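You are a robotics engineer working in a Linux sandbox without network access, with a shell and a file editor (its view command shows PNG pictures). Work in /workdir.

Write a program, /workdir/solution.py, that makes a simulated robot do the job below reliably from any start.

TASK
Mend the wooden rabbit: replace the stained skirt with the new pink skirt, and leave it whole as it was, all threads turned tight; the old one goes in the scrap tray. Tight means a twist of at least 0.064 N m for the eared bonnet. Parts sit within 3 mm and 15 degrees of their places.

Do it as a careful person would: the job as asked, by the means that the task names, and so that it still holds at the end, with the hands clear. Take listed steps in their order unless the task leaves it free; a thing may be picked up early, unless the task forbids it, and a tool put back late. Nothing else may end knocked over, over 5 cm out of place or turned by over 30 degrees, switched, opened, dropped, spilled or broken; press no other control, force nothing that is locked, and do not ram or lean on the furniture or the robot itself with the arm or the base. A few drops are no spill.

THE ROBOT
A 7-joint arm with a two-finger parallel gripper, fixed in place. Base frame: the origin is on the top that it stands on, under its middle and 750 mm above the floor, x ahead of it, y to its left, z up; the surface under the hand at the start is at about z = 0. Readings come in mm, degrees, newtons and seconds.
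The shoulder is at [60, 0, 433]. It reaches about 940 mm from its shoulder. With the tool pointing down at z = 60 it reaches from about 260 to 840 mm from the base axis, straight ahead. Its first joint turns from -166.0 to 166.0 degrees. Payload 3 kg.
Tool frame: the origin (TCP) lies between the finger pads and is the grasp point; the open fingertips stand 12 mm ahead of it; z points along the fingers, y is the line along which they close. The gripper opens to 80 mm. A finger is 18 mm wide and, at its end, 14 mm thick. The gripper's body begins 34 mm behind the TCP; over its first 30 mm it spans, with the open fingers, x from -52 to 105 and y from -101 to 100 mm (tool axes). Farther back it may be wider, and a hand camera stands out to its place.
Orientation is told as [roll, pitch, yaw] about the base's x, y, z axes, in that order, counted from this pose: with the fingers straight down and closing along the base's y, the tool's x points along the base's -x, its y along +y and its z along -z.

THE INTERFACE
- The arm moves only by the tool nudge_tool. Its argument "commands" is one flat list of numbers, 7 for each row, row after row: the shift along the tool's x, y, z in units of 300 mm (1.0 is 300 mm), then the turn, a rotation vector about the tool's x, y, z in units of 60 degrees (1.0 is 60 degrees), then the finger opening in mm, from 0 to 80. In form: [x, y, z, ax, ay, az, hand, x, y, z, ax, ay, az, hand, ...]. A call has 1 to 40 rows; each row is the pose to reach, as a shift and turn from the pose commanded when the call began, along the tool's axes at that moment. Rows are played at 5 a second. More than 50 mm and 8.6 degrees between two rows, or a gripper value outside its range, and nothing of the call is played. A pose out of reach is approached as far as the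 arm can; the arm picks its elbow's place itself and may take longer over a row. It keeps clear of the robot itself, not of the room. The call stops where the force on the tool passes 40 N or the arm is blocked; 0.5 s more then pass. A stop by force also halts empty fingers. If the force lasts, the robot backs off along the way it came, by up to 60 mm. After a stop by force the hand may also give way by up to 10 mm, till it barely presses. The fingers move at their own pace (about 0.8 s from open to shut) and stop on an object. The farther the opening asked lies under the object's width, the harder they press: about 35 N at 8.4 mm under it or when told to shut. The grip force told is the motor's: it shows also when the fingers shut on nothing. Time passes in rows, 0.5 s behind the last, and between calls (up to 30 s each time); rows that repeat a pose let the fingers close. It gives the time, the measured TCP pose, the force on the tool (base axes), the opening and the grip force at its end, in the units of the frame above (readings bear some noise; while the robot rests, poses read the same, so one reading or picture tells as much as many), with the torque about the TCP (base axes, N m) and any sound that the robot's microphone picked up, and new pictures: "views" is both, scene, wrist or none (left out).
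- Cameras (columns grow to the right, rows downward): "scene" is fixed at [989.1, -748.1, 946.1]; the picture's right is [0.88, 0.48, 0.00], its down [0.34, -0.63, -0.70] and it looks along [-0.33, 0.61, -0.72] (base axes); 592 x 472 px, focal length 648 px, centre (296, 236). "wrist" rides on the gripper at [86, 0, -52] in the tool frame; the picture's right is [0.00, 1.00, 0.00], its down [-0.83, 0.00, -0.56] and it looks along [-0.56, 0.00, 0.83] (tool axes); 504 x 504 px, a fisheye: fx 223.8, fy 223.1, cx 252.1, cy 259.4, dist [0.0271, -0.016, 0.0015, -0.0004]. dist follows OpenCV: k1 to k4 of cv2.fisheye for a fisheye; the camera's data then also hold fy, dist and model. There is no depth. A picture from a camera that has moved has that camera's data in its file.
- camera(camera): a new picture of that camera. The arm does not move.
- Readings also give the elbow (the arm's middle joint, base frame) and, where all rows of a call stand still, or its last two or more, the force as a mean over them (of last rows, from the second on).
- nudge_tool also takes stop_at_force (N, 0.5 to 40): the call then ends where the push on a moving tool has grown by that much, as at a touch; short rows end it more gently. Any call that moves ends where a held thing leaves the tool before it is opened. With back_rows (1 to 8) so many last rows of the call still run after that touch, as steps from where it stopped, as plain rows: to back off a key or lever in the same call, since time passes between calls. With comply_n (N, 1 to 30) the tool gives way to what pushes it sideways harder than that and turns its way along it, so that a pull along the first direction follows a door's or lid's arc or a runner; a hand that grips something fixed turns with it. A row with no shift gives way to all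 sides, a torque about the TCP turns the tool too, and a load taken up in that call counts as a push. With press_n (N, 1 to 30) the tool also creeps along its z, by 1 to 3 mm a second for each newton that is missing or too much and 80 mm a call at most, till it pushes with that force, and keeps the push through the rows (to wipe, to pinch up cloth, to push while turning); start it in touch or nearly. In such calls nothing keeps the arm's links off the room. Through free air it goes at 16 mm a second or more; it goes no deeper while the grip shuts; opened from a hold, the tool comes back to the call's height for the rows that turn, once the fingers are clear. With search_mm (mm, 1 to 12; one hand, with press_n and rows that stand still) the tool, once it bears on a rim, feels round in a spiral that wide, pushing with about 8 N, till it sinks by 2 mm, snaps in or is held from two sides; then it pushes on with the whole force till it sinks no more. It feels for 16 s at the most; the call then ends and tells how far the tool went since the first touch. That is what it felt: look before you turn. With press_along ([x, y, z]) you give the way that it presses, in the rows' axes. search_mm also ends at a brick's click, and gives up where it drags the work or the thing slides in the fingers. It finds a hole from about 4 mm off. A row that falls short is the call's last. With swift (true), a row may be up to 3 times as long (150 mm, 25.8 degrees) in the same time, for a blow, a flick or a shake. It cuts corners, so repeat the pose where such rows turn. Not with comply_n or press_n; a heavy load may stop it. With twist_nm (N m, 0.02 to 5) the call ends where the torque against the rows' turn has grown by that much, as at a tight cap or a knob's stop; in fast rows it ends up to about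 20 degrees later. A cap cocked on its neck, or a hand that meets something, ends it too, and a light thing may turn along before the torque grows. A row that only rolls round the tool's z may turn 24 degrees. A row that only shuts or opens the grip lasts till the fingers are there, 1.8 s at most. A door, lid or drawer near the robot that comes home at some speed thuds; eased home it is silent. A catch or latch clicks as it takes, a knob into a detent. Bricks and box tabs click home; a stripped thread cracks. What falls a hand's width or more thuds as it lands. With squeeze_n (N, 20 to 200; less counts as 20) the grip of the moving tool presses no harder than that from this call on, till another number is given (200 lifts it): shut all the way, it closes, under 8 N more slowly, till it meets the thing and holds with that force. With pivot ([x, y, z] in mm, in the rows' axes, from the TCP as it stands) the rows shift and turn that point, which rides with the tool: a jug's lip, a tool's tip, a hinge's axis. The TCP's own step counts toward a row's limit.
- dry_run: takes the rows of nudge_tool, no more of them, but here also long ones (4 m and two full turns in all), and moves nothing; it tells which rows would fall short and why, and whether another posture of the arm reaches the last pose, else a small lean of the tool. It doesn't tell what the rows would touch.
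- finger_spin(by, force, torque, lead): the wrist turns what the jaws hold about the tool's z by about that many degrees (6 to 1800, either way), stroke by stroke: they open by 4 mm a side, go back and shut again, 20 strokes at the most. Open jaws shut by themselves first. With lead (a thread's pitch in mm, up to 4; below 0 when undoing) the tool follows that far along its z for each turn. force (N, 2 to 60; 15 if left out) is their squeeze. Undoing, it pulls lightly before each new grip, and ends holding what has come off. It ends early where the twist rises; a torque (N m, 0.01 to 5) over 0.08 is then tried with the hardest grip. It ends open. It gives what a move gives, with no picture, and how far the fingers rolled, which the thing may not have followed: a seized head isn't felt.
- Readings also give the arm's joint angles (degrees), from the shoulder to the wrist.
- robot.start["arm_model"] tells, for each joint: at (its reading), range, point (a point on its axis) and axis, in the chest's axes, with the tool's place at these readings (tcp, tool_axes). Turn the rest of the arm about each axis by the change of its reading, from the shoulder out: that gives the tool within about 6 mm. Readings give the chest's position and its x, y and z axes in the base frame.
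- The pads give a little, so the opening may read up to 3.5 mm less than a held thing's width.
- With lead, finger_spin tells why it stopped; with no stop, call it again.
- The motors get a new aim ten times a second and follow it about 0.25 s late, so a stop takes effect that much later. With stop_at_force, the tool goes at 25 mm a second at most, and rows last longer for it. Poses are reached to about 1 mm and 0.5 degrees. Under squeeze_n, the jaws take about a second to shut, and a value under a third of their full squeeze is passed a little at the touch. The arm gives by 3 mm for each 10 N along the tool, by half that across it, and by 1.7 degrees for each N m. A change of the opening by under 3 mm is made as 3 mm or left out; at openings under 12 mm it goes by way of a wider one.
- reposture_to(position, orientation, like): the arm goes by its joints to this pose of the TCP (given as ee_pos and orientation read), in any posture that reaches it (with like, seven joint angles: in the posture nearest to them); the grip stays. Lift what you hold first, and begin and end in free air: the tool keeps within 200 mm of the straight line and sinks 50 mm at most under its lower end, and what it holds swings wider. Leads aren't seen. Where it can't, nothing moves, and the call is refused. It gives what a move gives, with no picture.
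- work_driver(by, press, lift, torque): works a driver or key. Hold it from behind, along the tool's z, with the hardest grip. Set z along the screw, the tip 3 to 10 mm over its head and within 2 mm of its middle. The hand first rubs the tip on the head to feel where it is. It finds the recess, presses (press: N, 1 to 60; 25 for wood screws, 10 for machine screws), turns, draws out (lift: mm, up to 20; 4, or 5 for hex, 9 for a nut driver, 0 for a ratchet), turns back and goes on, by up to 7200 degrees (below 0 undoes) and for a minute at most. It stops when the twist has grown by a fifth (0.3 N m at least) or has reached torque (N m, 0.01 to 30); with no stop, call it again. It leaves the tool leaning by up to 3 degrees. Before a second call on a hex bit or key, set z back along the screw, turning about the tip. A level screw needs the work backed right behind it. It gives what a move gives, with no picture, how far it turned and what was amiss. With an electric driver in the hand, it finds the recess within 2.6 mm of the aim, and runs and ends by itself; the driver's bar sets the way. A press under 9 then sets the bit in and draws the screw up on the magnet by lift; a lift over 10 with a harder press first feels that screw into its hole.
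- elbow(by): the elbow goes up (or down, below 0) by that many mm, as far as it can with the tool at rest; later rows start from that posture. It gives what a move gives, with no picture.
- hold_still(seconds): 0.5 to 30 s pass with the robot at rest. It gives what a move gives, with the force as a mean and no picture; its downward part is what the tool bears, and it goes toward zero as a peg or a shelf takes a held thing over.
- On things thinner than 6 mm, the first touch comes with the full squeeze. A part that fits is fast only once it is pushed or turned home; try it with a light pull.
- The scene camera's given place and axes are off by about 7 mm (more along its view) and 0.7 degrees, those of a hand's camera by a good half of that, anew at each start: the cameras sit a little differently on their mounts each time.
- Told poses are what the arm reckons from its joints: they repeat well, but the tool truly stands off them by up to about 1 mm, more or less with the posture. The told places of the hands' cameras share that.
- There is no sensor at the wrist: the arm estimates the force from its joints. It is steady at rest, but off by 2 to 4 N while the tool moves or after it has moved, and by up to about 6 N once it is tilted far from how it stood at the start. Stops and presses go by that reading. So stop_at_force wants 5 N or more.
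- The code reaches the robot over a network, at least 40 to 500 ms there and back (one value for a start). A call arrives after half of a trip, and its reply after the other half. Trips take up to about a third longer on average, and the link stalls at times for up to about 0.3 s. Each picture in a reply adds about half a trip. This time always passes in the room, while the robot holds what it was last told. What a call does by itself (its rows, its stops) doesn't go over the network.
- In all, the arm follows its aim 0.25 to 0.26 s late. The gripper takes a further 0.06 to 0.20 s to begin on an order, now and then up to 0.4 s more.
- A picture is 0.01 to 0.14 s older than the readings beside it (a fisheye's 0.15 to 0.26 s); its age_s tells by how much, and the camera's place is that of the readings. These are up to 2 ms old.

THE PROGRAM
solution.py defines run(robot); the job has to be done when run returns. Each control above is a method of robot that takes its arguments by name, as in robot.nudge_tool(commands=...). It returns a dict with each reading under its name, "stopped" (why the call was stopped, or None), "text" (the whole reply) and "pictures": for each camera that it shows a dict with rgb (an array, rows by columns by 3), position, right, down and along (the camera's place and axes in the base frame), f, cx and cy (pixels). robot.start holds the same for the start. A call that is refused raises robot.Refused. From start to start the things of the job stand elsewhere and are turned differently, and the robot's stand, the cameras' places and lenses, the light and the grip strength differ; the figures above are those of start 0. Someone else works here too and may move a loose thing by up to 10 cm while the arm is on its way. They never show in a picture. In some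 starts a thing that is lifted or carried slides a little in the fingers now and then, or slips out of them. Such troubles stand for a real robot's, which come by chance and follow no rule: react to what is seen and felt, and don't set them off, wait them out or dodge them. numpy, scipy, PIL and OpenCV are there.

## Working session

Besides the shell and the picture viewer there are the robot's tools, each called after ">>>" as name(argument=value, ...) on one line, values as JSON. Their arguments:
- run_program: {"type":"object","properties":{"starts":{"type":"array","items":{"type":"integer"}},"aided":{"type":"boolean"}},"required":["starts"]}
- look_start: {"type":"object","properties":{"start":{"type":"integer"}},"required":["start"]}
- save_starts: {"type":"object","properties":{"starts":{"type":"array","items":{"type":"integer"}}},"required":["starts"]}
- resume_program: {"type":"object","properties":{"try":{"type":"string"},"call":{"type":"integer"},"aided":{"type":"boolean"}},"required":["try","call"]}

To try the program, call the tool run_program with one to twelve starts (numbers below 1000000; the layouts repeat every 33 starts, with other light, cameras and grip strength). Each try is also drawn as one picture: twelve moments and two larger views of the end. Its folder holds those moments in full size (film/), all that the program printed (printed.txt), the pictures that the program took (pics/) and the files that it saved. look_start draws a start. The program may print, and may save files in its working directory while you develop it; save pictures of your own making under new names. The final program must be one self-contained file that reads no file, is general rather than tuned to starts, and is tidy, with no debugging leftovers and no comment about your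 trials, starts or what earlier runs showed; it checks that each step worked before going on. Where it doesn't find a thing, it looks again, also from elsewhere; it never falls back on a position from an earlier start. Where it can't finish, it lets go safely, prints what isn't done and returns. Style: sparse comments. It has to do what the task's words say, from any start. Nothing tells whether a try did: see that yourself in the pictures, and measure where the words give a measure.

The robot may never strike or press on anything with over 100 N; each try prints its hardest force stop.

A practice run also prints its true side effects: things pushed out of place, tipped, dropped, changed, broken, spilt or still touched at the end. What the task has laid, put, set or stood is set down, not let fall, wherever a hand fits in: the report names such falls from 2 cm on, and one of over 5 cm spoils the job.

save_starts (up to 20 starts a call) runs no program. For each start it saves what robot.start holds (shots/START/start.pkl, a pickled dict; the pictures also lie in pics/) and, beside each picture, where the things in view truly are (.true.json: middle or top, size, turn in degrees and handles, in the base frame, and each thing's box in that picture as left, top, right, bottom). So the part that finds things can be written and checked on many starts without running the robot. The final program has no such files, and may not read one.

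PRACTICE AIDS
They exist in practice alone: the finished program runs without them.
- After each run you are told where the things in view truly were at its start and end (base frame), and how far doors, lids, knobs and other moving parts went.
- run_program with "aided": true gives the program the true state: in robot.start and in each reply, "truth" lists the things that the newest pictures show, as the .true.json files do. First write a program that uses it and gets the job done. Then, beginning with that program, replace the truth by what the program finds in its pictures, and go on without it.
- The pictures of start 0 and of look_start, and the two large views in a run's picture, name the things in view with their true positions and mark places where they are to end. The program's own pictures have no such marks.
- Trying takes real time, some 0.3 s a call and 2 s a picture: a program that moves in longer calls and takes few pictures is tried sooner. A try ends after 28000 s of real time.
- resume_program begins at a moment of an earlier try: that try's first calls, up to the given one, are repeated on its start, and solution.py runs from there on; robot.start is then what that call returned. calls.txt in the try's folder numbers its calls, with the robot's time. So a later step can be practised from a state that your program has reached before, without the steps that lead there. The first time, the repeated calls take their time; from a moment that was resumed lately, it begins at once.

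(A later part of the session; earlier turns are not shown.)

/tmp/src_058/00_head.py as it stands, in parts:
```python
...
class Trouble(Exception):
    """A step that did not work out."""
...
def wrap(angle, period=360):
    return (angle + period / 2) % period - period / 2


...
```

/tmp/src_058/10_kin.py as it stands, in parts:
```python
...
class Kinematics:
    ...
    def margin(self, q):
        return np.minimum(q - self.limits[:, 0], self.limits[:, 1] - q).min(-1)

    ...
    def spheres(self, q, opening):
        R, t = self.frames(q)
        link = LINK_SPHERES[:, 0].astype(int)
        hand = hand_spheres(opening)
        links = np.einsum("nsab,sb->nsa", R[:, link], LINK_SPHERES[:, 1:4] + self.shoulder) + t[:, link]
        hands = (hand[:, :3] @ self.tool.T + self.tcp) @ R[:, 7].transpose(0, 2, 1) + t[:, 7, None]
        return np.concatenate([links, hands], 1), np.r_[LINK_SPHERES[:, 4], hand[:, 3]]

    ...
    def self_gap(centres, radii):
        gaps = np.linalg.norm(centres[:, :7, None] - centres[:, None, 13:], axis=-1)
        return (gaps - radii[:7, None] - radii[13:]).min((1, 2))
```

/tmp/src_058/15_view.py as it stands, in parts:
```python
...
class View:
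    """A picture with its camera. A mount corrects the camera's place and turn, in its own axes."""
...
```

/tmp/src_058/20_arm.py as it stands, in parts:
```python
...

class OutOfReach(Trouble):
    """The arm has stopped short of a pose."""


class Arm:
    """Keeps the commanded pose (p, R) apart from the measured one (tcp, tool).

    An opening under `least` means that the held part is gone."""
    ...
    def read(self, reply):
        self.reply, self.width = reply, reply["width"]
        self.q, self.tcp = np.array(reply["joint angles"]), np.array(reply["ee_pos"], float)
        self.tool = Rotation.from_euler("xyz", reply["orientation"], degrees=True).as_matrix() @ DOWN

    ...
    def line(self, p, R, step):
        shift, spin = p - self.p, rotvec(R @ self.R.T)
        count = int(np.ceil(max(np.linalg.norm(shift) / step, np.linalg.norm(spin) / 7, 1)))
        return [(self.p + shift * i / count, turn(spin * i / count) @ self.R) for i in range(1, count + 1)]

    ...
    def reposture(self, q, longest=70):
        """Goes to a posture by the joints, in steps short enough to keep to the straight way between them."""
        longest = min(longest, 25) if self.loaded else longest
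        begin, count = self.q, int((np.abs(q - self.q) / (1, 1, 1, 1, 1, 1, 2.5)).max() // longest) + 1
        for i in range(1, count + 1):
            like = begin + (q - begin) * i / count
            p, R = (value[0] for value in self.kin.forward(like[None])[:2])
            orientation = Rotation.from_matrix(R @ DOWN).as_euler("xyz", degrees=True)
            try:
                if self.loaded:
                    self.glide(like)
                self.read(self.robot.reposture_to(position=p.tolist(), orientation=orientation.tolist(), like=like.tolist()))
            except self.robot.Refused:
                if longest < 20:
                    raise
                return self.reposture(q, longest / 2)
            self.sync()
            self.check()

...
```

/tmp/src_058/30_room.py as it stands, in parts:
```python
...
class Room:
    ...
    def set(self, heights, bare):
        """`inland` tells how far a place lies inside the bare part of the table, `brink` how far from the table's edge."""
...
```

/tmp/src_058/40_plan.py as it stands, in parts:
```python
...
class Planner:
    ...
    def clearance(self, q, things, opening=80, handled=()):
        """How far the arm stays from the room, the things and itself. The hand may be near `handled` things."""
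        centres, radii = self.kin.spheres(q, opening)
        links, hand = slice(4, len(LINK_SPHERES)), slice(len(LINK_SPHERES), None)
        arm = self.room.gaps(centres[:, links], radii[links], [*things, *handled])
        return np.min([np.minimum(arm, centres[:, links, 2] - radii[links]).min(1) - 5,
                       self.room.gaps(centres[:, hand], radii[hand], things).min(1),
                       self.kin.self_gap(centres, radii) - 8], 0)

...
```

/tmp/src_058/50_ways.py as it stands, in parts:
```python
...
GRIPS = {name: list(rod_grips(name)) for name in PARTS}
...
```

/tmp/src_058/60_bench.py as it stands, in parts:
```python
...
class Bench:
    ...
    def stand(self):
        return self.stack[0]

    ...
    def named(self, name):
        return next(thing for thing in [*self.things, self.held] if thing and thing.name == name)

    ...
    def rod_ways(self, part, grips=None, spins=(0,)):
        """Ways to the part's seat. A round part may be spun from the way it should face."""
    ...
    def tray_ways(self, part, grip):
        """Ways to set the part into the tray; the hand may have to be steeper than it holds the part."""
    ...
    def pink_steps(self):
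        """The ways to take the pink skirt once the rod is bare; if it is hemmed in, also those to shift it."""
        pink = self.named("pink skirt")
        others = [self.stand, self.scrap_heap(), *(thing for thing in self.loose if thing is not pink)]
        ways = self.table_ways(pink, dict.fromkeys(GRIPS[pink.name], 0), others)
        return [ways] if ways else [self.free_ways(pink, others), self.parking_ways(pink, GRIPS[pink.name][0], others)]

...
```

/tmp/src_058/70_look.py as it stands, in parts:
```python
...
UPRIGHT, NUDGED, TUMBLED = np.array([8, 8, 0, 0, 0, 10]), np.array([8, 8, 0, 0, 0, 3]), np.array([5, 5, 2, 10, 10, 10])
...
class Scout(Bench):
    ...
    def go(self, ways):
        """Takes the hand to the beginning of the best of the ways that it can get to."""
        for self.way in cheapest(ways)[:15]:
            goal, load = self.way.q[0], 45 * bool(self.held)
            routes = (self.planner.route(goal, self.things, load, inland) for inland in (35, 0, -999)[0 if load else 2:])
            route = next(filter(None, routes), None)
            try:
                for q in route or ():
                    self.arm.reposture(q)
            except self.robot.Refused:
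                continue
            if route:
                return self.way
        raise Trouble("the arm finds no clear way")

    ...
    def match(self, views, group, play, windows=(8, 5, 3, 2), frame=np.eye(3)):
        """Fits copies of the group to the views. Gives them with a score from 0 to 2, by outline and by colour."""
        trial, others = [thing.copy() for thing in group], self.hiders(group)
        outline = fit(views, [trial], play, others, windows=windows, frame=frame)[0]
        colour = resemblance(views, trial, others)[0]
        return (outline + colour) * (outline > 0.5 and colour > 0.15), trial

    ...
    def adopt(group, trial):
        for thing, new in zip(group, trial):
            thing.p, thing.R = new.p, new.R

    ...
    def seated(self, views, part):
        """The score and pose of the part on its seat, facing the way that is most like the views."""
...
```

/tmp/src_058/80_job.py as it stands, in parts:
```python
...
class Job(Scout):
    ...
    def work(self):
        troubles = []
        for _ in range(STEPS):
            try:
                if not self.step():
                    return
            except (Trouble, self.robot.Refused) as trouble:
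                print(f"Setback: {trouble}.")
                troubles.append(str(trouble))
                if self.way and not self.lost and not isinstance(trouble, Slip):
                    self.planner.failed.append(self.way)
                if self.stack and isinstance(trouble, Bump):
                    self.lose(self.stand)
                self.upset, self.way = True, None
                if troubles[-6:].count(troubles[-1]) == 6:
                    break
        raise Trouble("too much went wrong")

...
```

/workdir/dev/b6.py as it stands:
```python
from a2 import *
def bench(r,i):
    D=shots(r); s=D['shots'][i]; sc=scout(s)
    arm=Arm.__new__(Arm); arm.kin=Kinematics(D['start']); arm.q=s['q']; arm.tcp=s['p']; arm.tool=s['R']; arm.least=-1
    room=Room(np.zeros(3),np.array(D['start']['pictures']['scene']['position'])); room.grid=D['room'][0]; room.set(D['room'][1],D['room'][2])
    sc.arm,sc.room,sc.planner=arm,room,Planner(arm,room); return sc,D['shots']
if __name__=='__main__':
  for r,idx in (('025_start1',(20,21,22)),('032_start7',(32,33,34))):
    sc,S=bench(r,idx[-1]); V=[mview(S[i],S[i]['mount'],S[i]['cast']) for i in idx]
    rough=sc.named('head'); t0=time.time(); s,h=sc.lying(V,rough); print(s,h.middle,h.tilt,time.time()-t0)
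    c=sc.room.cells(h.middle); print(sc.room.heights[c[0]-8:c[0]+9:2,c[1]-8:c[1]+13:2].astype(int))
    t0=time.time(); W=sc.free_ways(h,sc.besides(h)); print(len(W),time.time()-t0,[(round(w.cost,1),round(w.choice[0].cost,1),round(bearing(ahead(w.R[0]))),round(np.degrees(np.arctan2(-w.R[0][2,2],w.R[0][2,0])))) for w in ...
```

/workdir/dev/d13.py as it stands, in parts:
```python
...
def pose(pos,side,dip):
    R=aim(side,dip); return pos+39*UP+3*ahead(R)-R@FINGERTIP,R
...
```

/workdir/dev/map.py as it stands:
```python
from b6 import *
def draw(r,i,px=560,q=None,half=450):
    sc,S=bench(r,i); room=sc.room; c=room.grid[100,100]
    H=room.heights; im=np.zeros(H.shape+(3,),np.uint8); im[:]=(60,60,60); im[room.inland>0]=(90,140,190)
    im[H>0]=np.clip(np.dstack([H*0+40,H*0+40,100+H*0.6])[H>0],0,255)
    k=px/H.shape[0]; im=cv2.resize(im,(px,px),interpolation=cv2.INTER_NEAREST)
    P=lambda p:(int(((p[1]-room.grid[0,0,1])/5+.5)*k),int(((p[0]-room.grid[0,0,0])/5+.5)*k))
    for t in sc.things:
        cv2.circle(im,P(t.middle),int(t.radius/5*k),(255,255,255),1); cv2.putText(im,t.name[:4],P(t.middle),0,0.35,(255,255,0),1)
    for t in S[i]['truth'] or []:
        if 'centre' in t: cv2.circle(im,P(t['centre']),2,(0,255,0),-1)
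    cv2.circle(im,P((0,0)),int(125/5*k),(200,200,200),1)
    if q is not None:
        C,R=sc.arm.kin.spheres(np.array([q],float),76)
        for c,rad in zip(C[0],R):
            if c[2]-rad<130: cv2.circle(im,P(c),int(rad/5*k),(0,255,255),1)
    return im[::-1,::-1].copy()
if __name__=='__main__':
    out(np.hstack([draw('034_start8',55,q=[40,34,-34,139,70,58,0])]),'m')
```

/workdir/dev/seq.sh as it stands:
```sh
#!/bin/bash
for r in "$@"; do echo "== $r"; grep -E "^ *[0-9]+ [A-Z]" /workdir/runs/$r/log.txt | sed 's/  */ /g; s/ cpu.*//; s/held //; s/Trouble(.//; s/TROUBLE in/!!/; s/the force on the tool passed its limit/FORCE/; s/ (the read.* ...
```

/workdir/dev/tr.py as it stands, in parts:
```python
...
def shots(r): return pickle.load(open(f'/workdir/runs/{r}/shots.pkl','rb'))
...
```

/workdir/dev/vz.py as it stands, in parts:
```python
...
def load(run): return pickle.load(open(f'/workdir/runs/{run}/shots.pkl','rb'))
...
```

```bash
cd /workdir; cp /tmp/solution_058.py solution.py; N=1700 dev/seq.sh 059_start261 059_start228; grep -n -B7 "TROUBLE in put_on" runs/059_start261/log.txt | grep -v "#" | cut -c1-170 | head -24; grep -n -B9 "TROUBLE in" runs/059_start228/log.txt | cut -c1-170 | head -14
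```

```text
== 059_start261
 0 SURVEY; 63 TAKE_OFF bonnet; 174 HANGS False [28, 338]; 180 PARK bonnet; 232 INSPECT; 245 TAKE_OFF head; 281 PARK head; 333 TAKE_OFF collar; 363 PARK collar; 402 TAKE_OFF bodice; 431 PARK bodice; 462 TAKE_OFF old; 495 SCRAP old; 524 FETCH pink; 553 PARK pink; 607 FETCH pink; 633 PUT_ON pink; 676 FETCH bodice; 698 PUT_ON bodice; 737 FETCH collar; 761 PUT_ON collar; 804 FETCH head; 826 !! fetch Slip('the part slipped in the fing; 836 FIND head; 871 FETCH head; 904 PARK head; 961 FIND head; 999 FETCH head; 1024 PUT_ON head; 1078 INSPECT; 1095 FETCH bonnet; 1122 PUT_ON bonnet; 1298 !! put_on the arm finds no clear way'); 1300 PUT_ON bonnet; 1510 !! put_on the arm finds no clear way'); 1512 PUT_ON bonnet; 1666 !! put_on the arm finds no clear way'); 1667 PUT_ON bonnet; 1808 !! put_on the arm finds no clear way'); 1810 PUT_ON bonnet; 1883 !! put_on the arm finds no clear way'); 1885 PUT_ON bonnet; 1907 !! put_on the arm finds no clear way'); 1907 GIVE_UP bonnet; 1909 PARK bonnet; 1950 END;

== 059_start228
 0 SURVEY; 73 TAKE_OFF bonnet; 201 HANGS False [32, 330]; 208 PARK bonnet; 264 INSPECT; 286 TAKE_OFF head; 328 PARK head; 385 TAKE_OFF collar; 420 PARK collar; 460 TAKE_OFF bodice; 494 PARK bodice; 535 TAKE_OFF old; 574 SCRAP old; 616 FETCH pink; 650 PARK pink; 722 FETCH pink; 756 PUT_ON pink; 812 FETCH bodice; 841 PUT_ON bodice; 896 FETCH collar; 924 PUT_ON collar; 968 FETCH head; 998 PUT_ON head; 1073 INSPECT; 1097 FETCH bonnet; 1129 PUT_ON bonnet; 1347 !! put_on the arm finds no clear way'); 1350 PUT_ON bonnet; 1522 INSPECT; 1546 TIGHTEN; 1592 INSPECT; 1617 END;

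832: 1298 TROUBLE in put_on Trouble('the arm finds no clear way')
--
977: 1510 TROUBLE in put_on Trouble('the arm finds no clear way')
--
1096: 1666 TROUBLE in put_on Trouble('the arm finds no clear way')
--
1215: 1808 TROUBLE in put_on Trouble('the arm finds no clear way')
--
1284: 1883 TROUBLE in put_on Trouble('the arm finds no clear way')
--
1339: 1907 TROUBLE in put_on Trouble('the arm finds no clear way')
716- 1332     #622 repos 0  [449.2, 26.2, 278.9] F [-1.9, -2.5, 0.7] Tz 0.13 w 5.8 [ 47   0 -68 157 -96 -24 -40] 
717- 1335     #623 nudge 13  [385.3, 1.8, 255.0] F [-1.3, 0.5, 1.4] Tz -0.03 w 5.8 [  45    0  -69  155 -126  -23  -36] 
718- 1337     #624 repos 0  [384.3, 1.9, 254.8] F [-1.3, -1.4, -0.5] Tz 0.08 w 5.8 [  78    3 -103  158 -117  -26  -46] 
719- 1341     #625 nudge 13  [309.4, -28.1, 227.7] F [-1.2, -0.6, 0.8] Tz 0.14 w 5.8 [  79    9 -108  162 -132  -25  -49] 
720- 1342     #626 repos 0  [308.5, -28.7, 227.7] F [-1.1, -0.5, 0.9] Tz 0.15 w 5.8 [  80    9 -108  162 -132  -25  -49] 
721- 1346     #627 nudge 12  [237.2, -66.0, 216.2] F [-0.5, -0.1, -0.1] Tz 0.02 w 5.8 [  89    9 -120  164 -156  -22  -44] 
722- 1346     #628 REFUSED reposture_to it found no way there; nothing moved [  89.    9. -120.  164. -156.  -22.  -44.] [  85.   12. -117.  165. -151.  -23.  -50.]
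723- 1347     #629 nudge 1  [237.4, -64.7, 217.2] F [-0.2, 0.0, 0.0] Tz 0.06 w 5.8 [  89   10 -119  164 -156  -22  -43] 
724- 1347     #630 REFUSED reposture_to it found no way there; nothing moved [  89.   10. -119.  164. -156.  -22.  -43.] [  85.   12. -117.  165. -151.  -23.  -50.]
725: 1347 TROUBLE in put_on Trouble('the arm finds no clear way')
```

```bash
cd /workdir; awk '$1>=1122 && $1<=1200' runs/059_start261/log.txt | grep -v nudge | cut -c1-150 | head -32; echo; grep REFUSED runs/059_start261/log.txt | sed 's/  */ /g' | cut -c1-150 | awk 'NR%9==0' | head -12; grep -c REFUSED runs/059_start*/log.txt; grep "went way" runs/059_start228/log.txt | awk '$1>1340' | head -3; grep -B2 "went way" runs/059_start228/log.txt | awk '$1>1340' | head -3 | cut -c1-150;  grep -B1 "went way" runs/059_start261/log.txt | awk '$1>60 && $1<100' | cut -c1-150
```

```text
 1122   step at call 588
 1122 PUT_ON held bonnet cpu 191
 1124     #590 picture 94
 1124   check_grip 1.54 0s bonnet at [593  78 111] err [-0.6 -1.1  0.4] f -189 df -1 tilt 1/0
 1128     #592 repos 0  [583.3, 38.9, 138.2] F [1.9, -0.4, -1.9] Tz -0.05 w 6.1 [  3  28   0 132 -42  18 -55] 
 1131     #594 repos 0  [567.9, 17.5, 152.0] F [0.7, 0.5, -0.4] Tz 0.15 w 6.1 [ 20  26 -20 136 -62  10 -53] 
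 1134     #596 repos 0  [540.5, 7.6, 178.3] F [1.1, -0.3, -1.0] Tz 0.09 w 6.1 [ 38  23 -41 141 -80   1 -54] 
 1138     #598 repos 0  [495.8, 3.6, 206.0] F [0.7, -0.1, -0.2] Tz 0.09 w 6.1 [ 56  21 -63 146 -98  -7 -54] 
 1140     #600 REFUSED reposture_to it found no way there; nothing moved [ 65. -13. -77. 162. -86.  15. -98.] [  75.   20.  -85.  150. -119.  -17.  -5
 1142     #602 repos 0  [428.7, 5.4, 222.2] F [-1.3, -0.8, -0.9] Tz 0.24 w 6.1 [ 68  -3 -80 160 -96   4 -87] 
 1144     #604 repos 0  [417.9, 10.1, 220.7] F [0.1, 0.2, 0.0] Tz 0.06 w 6.1 [  71   -3  -84  160 -106    1  -82] 
 1146     #606 repos 0  [401.1, 9.5, 222.3] F [0.6, 0.5, -0.9] Tz 0.11 w 6.1 [  80    6  -92  156 -120  -10  -65] 
 1149     #608 repos 0  [378.7, 2.3, 230.3] F [0.2, 1.1, -0.7] Tz -0.16 w 6.1 [  87   12 -100  156 -126  -17  -61] 
 1151     #610 repos 0  [354.6, -11.9, 247.7] F [1.7, 0.6, -0.3] Tz 0.03 w 6.1 [  93   19 -106  155 -136  -26  -52] 
 1156     #612 REFUSED reposture_to it found no way there; nothing moved [  91.   10. -121.  164. -156.  -22.  -43.] [  86.   12. -118.  166. -150.  -
 1157     #614 REFUSED reposture_to it found no way there; nothing moved [  91.   10. -122.  165. -156.  -22.  -44.] [  86.   12. -118.  166. -150.  -
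 1157     #616 REFUSED reposture_to it found no way there; nothing moved [  90.   10. -120.  164. -156.  -22.  -43.] [  85.   12. -118.  166. -150.  -
 1158     #618 REFUSED reposture_to it found no way there; nothing moved [  91.   10. -121.  165. -156.  -22.  -44.] [  85.   12. -118.  166. -150.  -
 1159     #620 REFUSED reposture_to it found no way there; nothing moved [  91.   10. -121.  165. -156.  -22.  -44.] [  86.   12. -118.  166. -150.  -
 1160     #622 REFUSED reposture_to it found no way there; nothing moved [  90.   10. -120.  164. -156.  -22.  -43.] [  86.   12. -118.  166. -150.  -
 1161     #624 REFUSED reposture_to it found no way there; nothing moved [  91.   10. -121.  165. -156.  -22.  -44.] [  86.   12. -118.  165. -150.  -
 1162     #626 REFUSED reposture_to it found no way there; nothing moved [  91.   10. -121.  165. -156.  -22.  -44.] [  86.   12. -118.  165. -150.  -
 1163     #628 REFUSED reposture_to it found no way there; nothing moved [  90.   10. -120.  165. -156.  -22.  -43.] [  86.   12. -118.  166. -150.  -
 1164     #630 REFUSED reposture_to it found no way there; nothing moved [  90.   10. -121.  165. -156.  -22.  -44.] [  86.   12. -118.  166. -150.  -
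 1164     #632 REFUSED reposture_to it found no way there; nothing moved [  90.   10. -121.  165. -156.  -22.  -44.] [  86.   12. -118.  165. -151.  -
 1165     #634 REFUSED reposture_to it found no way there; nothing moved [  90.   10. -121.  165. -156.  -22.  -44.] [  86.   12. -118.  165. -151.  -
 1166     #636 REFUSED reposture_to it found no way there; nothing moved [  90.   10. -120.  165. -156.  -22.  -43.] [  86.   12. -118.  165. -151.  -
 1167     #638 REFUSED reposture_to it found no way there; nothing moved [  91.   10. -122.  165. -155.  -22.  -44.] [  86.   12. -118.  165. -151.  -
 1171     #640 repos 0  [316.4, -81.2, 232.8] F [0.2, 0.3, -0.5] Tz 0.01 w 6.1 [  77   16 -106  158 -137  -24  -50] 
 1175     #642 repos 0  [392.4, -91.7, 238.3] F [0.1, 0.3, -0.2] Tz 0.02 w 6.1 [  63   22  -91  151 -122  -25  -54] 
 1179     #644 repos 0  [444.8, -58.1, 216.2] F [0.9, 0.3, -1.0] Tz 0.02 w 6.1 [ 46  20 -70 151 -99 -24 -47] 
 1183     #646 repos 0  [496.2, -37.9, 204.8] F [0.2, -0.6, -1.8] Tz -0.03 w 5.8 [ 32  21 -52 150 -76 -25 -40] 

 1162 #626 REFUSED reposture_to it found no way there; nothing moved [ 91. 10. -121. 165. -156. -22. -44.] [ 86. 12. -118. 165. -150. -23. -51.]
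 1226 #670 REFUSED reposture_to it found no way there; nothing moved [-128. 12. 119. 165. 152. -22. 26.] [-127. 13. 117. 165. 151. -23. 28.]
 1298 #716 REFUSED reposture_to it found no way there; nothing moved [ 92. 9. -122. 164. -157. -22. -42.] [ 86. 12. -118. 166. -150. -23. -51.]
 1315 #739 REFUSED reposture_to it found no way there; nothing moved [ 100. 12. -134. 168. -149. -19. -56.] [ 101. 11. -136. 168. -149. -19. -55.]
 1323 #757 REFUSED reposture_to it found no way there; nothing moved [ 102. 12. -138. 168. -147. -19. -59.] [ 101. 11. -136. 168. -149. -19. -56.]
 1508 #851 REFUSED reposture_to it found no way there; nothing moved [-139. 14. 130. 168. 148. -20. 30.] [-141. 13. 132. 167. 150. -19. 28.]
 1519 #872 REFUSED reposture_to it found no way there; nothing moved [-142. 13. 134. 168. 149. -19. 29.] [-143. 13. 134. 168. 149. -19. 28.]
 1597 #918 REFUSED reposture_to it found no way there; nothing moved [ 102. 12. -138. 168. -148. -19. -59.] [ 103. 11. -138. 168. -149. -19. -57.]
 1660 #960 REFUSED reposture_to it found no way there; nothing moved [-142. 14. 134. 169. 146. -19. 32.] [-143. 13. 134. 168. 150. -19. 28.]
 1729 #1007 REFUSED reposture_to it found no way there; nothing moved [ 106. 12. -142. 169. -148. -18. -57.] [ 108. 12. -143. 169. -149. -18. -56.]
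 1737 #1025 REFUSED reposture_to it found no way there; nothing moved [ 107. 12. -143. 169. -146. -18. -59.] [ 108. 12. -143. 169. -149. -18. -56.]
 1801 #1069 REFUSED reposture_to it found no way there; nothing moved [-146. 13. 138. 168. 149. -18. 31.] [-146. 13. 137. 169. 149. -18. 30.]
runs/059_start228/log.txt:27
runs/059_start233/log.txt:0
runs/059_start261/log.txt:159
runs/059_start294/log.txt:1
 1422   went way 0 of 17 cost 12.1 heading -10 dip 93 dq [ 1  1  0  0 -3  0  3]
 1527   went way 32 of 612 cost -1.3 heading -0 dip 60 dq [ 0  0  1  0 -3  0  3]
 1536   went way 320 of 612 cost -5.7 heading 180 dip 60 dq [-4  0  4  0 -1  0  0]
 1421     #660 nudge 28  [237.2, -64.9, 216.9] F [0.0, 0.1, -1.5] Tz 0.1 w 5.8 [-111   13  103  163  150  -26   29] 
 1422     #661 repos 0  [237.6, -65.0, 216.8] F [-0.5, 0.0, -0.6] Tz 0.08 w 5.8 [-111   14  103  164  148  -26   32] 
 1422   went way 0 of 17 cost 12.1 heading -10 dip 93 dq [ 1  1  0  0 -3  0  3]
   62     #32 repos 0  [487.8, -187.4, 208.3] F [1.1, 2.7, -1.7] Tz -0.01 w 79.9 [  2  29 -28 116  16  74  -6] 
   62   went way 1 of 205 cost -4.4 heading 150 dip 55 dq [0 0 0 0 0 0 0]
   78     #37 repos 0  [356.3, -86.9, 217.5] F [1.0, -0.7, -1.4] Tz 0.03 w 79.9 [ -64   18   56  143  150  -30 -153] 
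   78   went way 0 of 16 cost 8.1 heading 169 dip 90 dq [-3  1  4  1 -3  0  3]
```

```bash
cd /workdir/dev; python - <<'E'
from map import *
import glob,re,os
sc,S=bench('059_start261',12); kin=sc.arm.kin
ref=[];ok=[]
for f in sorted(glob.glob('../runs/0[45]*_start*/log.txt')):
    r=f.split('/')[2]
    for l in open(f):
        m=re.findall(r'\[([^\]]*)\]',l)
        if 'REFUSED reposture' in l: ref.append((r,np.array(m[-1].split(),float),np.array(m[-2].split(),float),l.split('reposture_to')[1][:30]))
        elif ' repos 0' in l and len(m)>=3: ok.append((r,np.array(m[2].split(),float)))
def gaps(q):
    c,rad=kin.spheres(np.array(q),76); g=np.linalg.norm(c[:,:7,None]-c[:,None,13:],axis=-1)-rad[:7,None]-rad[13:]
    return g.min((1,2)),[np.unravel_index(x.argmin(),x.shape) for x in g]
go,_=gaps([q for r,q in ok]); gr,w=gaps([q for r,q,_,_ in ref])
print(len(ok),len(ref),set(x[3] for x in ref))
bins=[-50,0,8,12,16,20,25,30,35,40,50,60,80,999]
print(bins); print('ok ',np.histogram(go,bins)[0]); print('ref',np.histogram(gr,bins)[0])
seen=set()
for (r,q,q0,_),g,ww in zip(ref,gr,w):
    k=(r,tuple((q//25).astype(int)))
    if k in seen: continue
    seen.add(k)
    if len(seen)<36: print(r,q.astype(int),'gap %.0f'%g,[int(v) for v in ww],'margin %.0f'%kin.margin(q),'dq',np.abs(q-q0).max())
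print(kin.limits.T)
E
```

```text
7252 195 {' it found no way there; nothin'}
[-50, 0, 8, 12, 16, 20, 25, 30, 35, 40, 50, 60, 80, 999]
ok  [   0    0    2    2    7    2   13   15   39  101  110  172 6789]
ref [ 0  4 96 82  2  0  0  0  0  2  0  1  8]
041_start11 [ -30  -14 -105  149 -156  -25  -60] gap 95 [3, 6] margin 8 dq 85.0
041_start96 [  44   18  -57  148 -126  -15   31] gap 111 [3, 0] margin 18 dq 64.0
041_start96 [-21   7  23 143 119 -15 -59] gap 201 [5, 5] margin 18 dq 97.0
042_start129 [  44   18  -56  147 -128  -14   13] gap 118 [3, 0] margin 19 dq 61.0
047_start107 [-128   25  108  166   75    0   14] gap 79 [4, 3] margin 8 dq 33.0
051_start142 [  70   -7  -78  152 -148  -25   -1] gap 89 [3, 5] margin 8 dq 42.0
053_start206 [  69  -91  -20  166 -110  -13  -16] gap 43 [3, 1] margin 8 dq 62.0
059_start228 [  49   18  -59  148 -126  -15   20] gap 110 [3, 0] margin 18 dq 60.0
059_start228 [  85   12 -117  165 -150  -23  -50] gap 16 [3, 6] margin 9 dq 9.0
059_start228 [  85   12 -117  165 -151  -23  -50] gap 15 [3, 6] margin 9 dq 8.0
059_start228 [-125   13  116  165  151  -23   28] gap 14 [4, 6] margin 9 dq 1.0
059_start261 [  75   20  -85  150 -119  -17  -51] gap 90 [3, 0] margin 16 dq 47.0
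059_start261 [  86   12 -118  166 -150  -23  -51] gap 11 [3, 6] margin 8 dq 8.0
059_start261 [  86   12 -118  165 -151  -23  -50] gap 15 [3, 6] margin 9 dq 6.0
059_start261 [-127   13  117  165  151  -23   28] gap 15 [4, 6] margin 9 dq 2.0
059_start261 [ 101   11 -136  168 -149  -19  -56] gap 11 [3, 5] margin 6 dq 1.0
059_start261 [-141   13  132  167  150  -19   28] gap 12 [4, 5] margin 7 dq 2.0
059_start261 [-143   13  134  168  149  -19   28] gap 9 [4, 5] margin 6 dq 2.0
059_start294 [  47   18  -58  148 -127  -14   14] gap 111 [3, 0] margin 19 dq 57.0
[[-164.  -99. -164.    6. -164.  -33. -209.]
 [ 164.   99.  164.  174.  164.  179.  119.]]
```

```bash
cd /workdir; cat > /tmp/ev.py <<'E'
import sys; sys.path.insert(0,'/workdir/dev')
from map import *
import glob,os
done=set()
for r in sorted(glob.glob('/workdir/runs/0[45]*_start*'))[::-1]:
    r=os.path.basename(r); lay=int(r.split('start')[1])%33
    if lay in done: continue
    try: sc,S=bench(r,12)
    except Exception as e: continue
    if len(sc.stack)<6 or len(sc.loose)<2: continue
    done.add(lay); line=[]
    info=lambda W:'%4.1f'%W[0].cost if W else 'none'
    line.append('pink '+info(sc.pink_steps()[0]))
    for name in ('stained skirt','pink skirt','bodice','collar','head'):
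        line.append(name[:4]+' '+info(sc.rod_ways(sc.named(name))))
    line.append('bonn '+'/'.join(info(sc.rod_ways(sc.named('bonnet'),[g])) for g in GRIPS['bonnet']))
    line.append('tray '+info(sc.tray_ways(sc.named('stained skirt'),GRIPS['stained skirt'][0])))
    print('%2d'%lay,'  '.join(line),sc.stand.p[:2].round(),flush=True)
E
cd dev; python /tmp/ev.py 2>&1 | sort -n > /tmp/ev_a.txt; cd ..
python - <<'E'
def sub(p,old,new):
    s=open(p).read(); assert s.count(old)==1,(p,old); open(p,'w').write(s.replace(old,new))
sub('src/40_plan.py',"self.kin.self_gap(centres, radii) - 8]","self.kin.self_gap(centres, radii) - 18]")
sub('src/20_arm.py','''class OutOfReach(Trouble):
    """The arm has stopped short of a pose."""
''','''class OutOfReach(Trouble):
    """The arm has stopped short of a pose."""


class NoWay(Trouble):
    """The arm can't get to where it is wanted."""
''')
sub('src/70_look.py','''            except self.robot.Refused:
                continue
''','''            except self.robot.Refused:
                self.planner.failed.append(self.way)
                continue
''')
sub('src/70_look.py','raise Trouble("the arm finds no clear way")','raise NoWay("the arm finds no clear way")')
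sub('src/80_job.py','''                if self.stack and isinstance(trouble, Bump):
''','''                if isinstance(trouble, NoWay):
                    self.fit_grip = False
                if self.stack and isinstance(trouble, Bump):
''')
E
cd dev; python /tmp/ev.py 2>&1 | sort -n > /tmp/ev_b.txt; diff /tmp/ev_a.txt /tmp/ev_b.txt | grep '^[<>]' | sort -k2,2n -s
```

```text
<  8 pink  5.3  stai  2.4  pink  2.6  bodi  3.3  coll  3.6  head  7.3  bonn  6.0/ 7.6  tray  4.7 [332. -30.]
>  8 pink  5.3  stai  2.4  pink  2.6  bodi  3.3  coll  3.6  head  7.3  bonn  6.7/ 7.6  tray  4.7 [332. -30.]
< 10 pink  9.9  stai  3.8  pink  3.9  bodi  3.8  coll  3.5  head  6.6  bonn  5.2/ 7.8  tray  5.6 [341.  -2.]
> 10 pink 13.4  stai  3.8  pink  3.9  bodi  3.8  coll  3.5  head  6.6  bonn  5.2/ 7.8  tray  5.6 [341.  -2.]
< 11 pink  3.2  stai  2.7  pink  2.8  bodi  4.3  coll  3.5  head 10.6  bonn  7.1/ 8.5  tray  9.3 [  27. -264.]
> 11 pink  3.2  stai  2.7  pink  2.8  bodi  4.3  coll  3.5  head 10.6  bonn  7.9/ 8.5  tray  9.3 [  27. -264.]
< 13 pink  1.6  stai  3.5  pink  3.5  bodi  2.0  coll  2.5  head  5.5  bonn  5.0/ 2.6  tray  3.6 [405.  10.]
> 13 pink  1.6  stai  3.5  pink  3.5  bodi  2.0  coll  2.5  head  5.5  bonn  5.1/ 2.6  tray  3.6 [405.  10.]
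< 15 pink none  stai  4.7  pink  4.8  bodi  4.9  coll  2.8  head  8.2  bonn  7.2/ 9.2  tray  3.2 [268. 188.]
> 15 pink none  stai  4.7  pink  4.8  bodi  4.9  coll  2.8  head  8.2  bonn  7.6/ 9.2  tray  3.2 [268. 188.]
< 18 pink  5.4  stai  3.1  pink  3.2  bodi  3.1  coll  2.6  head  6.7  bonn  9.2/ 1.9  tray  3.6 [402.  30.]
> 18 pink  5.5  stai  3.1  pink  3.2  bodi  3.1  coll  2.6  head  6.7  bonn  9.2/ 1.9  tray  3.6 [402.  30.]
< 30 pink  2.9  stai  3.1  pink  2.8  bodi  6.6  coll  4.6  head 10.0  bonn 10.1/ 7.2  tray  3.6 [298. -76.]
> 30 pink  3.9  stai  3.1  pink  2.8  bodi  6.6  coll  4.6  head 10.0  bonn none/ 7.3  tray  3.6 [298. -76.]
```

```bash
cd /workdir; sed -n '/def seated/,/^    def /p' src/70_look.py; cat > dev/s4.py <<'E'
from map import *
import json,glob
from PIL import Image
def inspect_all(run,ref,t0):
    S=shots(ref)['shots']; i=len(S)-1
    while len(S[i]['stack'])<6: i-=1
    sc,S=bench(ref,i); s=S[i]; sc.lost=[]; sc.blind=[]
    calls=[l.split() for l in open(f'../runs/{run}/calls.txt')]
    cams=[(k,float(c[1])) for k,c in enumerate(calls) if c[3]=='camera']; fa=sorted(glob.glob(f'../runs/{run}/pics/*.json'))[2:]
    group=[]
    for (k,t),f in zip(cams,fa):
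        tour=calls[k-2][3]=='reposture_to' and 'wrist' in f
        if t>t0 and tour: group.append((t,f))
        else: group=[]
        if len(group)==4:
            V=[]
            for _,g in group:
                d=json.load(open(g)); d['rgb']=np.array(Image.open(g[:-4]+'png').convert('RGB')); V.append(View(d,s['cast'],s['mount'],50))
            sco,tr=sc.match(V,sc.stack,NUDGED,(14,10,6,3,2))
            if sco: sc.adopt(sc.stack,tr)
            o=[]
            for part in (sc.stack[0],sc.stack[-1]):
                score,pose=sc.seated(V,part); o.append('%s %.2f f%.1f z%.1f'%(part.name,score,pose.facing,pose.p[2]))
                if score: part.R=pose.R
            print('t %.0f'%t,sc.stand.p[:2].round(1),*o,'rel %.1f'%wrap(sc.stack[-1].facing-sc.stand.facing),flush=True); group=[]
if __name__=='__main__':
    inspect_all(sys.argv[1],sys.argv[2],float(sys.argv[3]))
E
cd dev; python s4.py 058_start233 059_start233 1000; python s4.py 058_start228 059_start228 1300
```

```text
    def seated(self, views, part):
        """The score and pose of the part on its seat, facing the way that is most like the views."""
        if part is self.stand:
            turned = [Thing(part.name, part.p, part.facing + spin) for spin in range(0, 360, 10)]
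            trials = sorted(turned, key=lambda trial: -self.likeness(views, trial))[:3]
        else:
            seat = at(self.stand.p, PARTS[part.name].seat)
            trials = likest(views, part, [seat], attitudes(part, [0], 30), self.hiders([part]), 0, 1)
            rivals = [trial for trial in trials if abs(wrap(trial.facing - trials[0].facing)) > 90]
            trials = trials[:2] + rivals[:1] + [Thing(part.name, seat, part.facing)] * (part in self.stack)
        score, (pose,) = max((self.match(views, [trial], ON_ROD, (5, 3, 2)) for trial in trials), key=lambda m: m[0])
        return score, self.right_way_round(views, pose)

    def right_way_round(self, views, part):
t 1052 [ 668.  -166.5] stand 1.56 f50.5 z0.3 bonnet 0.00 f-3.2 z161.2 rel -80.7
t 1076 [ 668.  -166.5] stand 1.44 f10.9 z1.7 bonnet 0.00 f89.0 z160.5 rel -41.0
t 1172 [ 667.3 -167.2] stand 1.42 f-19.4 z0.6 bonnet 0.00 f30.9 z162.7 rel -9.5
t 1324 [ 661.6 -172.7] stand 1.48 f-58.3 z0.6 bonnet 1.40 f20.6 z161.3 rel 78.9
t 1387 [ 660.7 -172.4] stand 1.46 f-17.2 z0.8 bonnet 1.36 f63.8 z161.7 rel 81.0
t 1439 [ 660.3 -172.6] stand 1.48 f-16.5 z0.1 bonnet 1.42 f23.4 z161.0 rel 39.8
t 1496 [ 661.2 -173.8] stand 1.46 f-20.6 z0.6 bonnet 1.43 f-27.0 z160.9 rel -6.5
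t 1551 [ 660.9 -174. ] stand 1.39 f-32.5 z0.2 bonnet 1.42 f-38.2 z161.1 rel -5.7
t 1499 [295.9 -75.5] stand 1.40 f-98.8 z-0.8 bonnet 0.00 f-86.3 z161.3 rel -14.6
t 1567 [295.9 -75.5] stand 1.57 f-98.9 z0.6 bonnet 0.00 f114.3 z163.1 rel -14.5
t 1640 [291.4 -78.1] stand 1.32 f-89.6 z0.5 bonnet 0.00 f-78.9 z162.1 rel -23.4
t 2303 [297.4 -75.9] stand 1.50 f-100.8 z0.7 bonnet 1.47 f-110.6 z161.2 rel -9.8
t 2383 [297.7 -76.3] stand 1.50 f-105.8 z0.7 bonnet 1.51 f-123.0 z161.1 rel -17.2
t 2456 [297.7 -76.3] stand 1.68 f-105.7 z0.3 bonnet 0.00 f165.4 z161.7 rel -17.3
```

```bash
cd /workdir; ls; ls -la solution.py /tmp/solution_058.py; cmp solution.py /tmp/solution_058.py; diff -r src /tmp/src_058; cat dev/mk.sh
```

```text
dev
pics
runs
shots
solution.py
src
src_v1
start0
view
-rw-r--r-- 1 agent agent 104084 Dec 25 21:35 /tmp/solution_058.py
-rw-r--r-- 1 agent agent 104084 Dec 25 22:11 solution.py
diff -r src/20_arm.py /tmp/src_058/20_arm.py
21,24d20
< class NoWay(Trouble):
<     """The arm can't get to where it is wanted."""
< 
< 
diff -r src/40_plan.py /tmp/src_058/40_plan.py
45c45
<                        self.kin.self_gap(centres, radii) - 18], 0)
---
>                        self.kin.self_gap(centres, radii) - 8], 0)
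diff -r src/70_look.py /tmp/src_058/70_look.py
31d30
<                 self.planner.failed.append(self.way)
35c34
<         raise NoWay("the arm finds no clear way")
---
>         raise Trouble("the arm finds no clear way")
diff -r src/80_job.py /tmp/src_058/80_job.py
35,36d34
<                 if isinstance(trouble, NoWay):
<                     self.fit_grip = False
#!/bin/bash
# mk.sh [final | extra.py ...]
cd /workdir; if [ "$1" = final ]; then cat src/*.py > solution.py; else cat src/*.py dev/tail.py "$@" > solution.py; fi; python -m py_compile solution.py; rm -rf __pycache__
```

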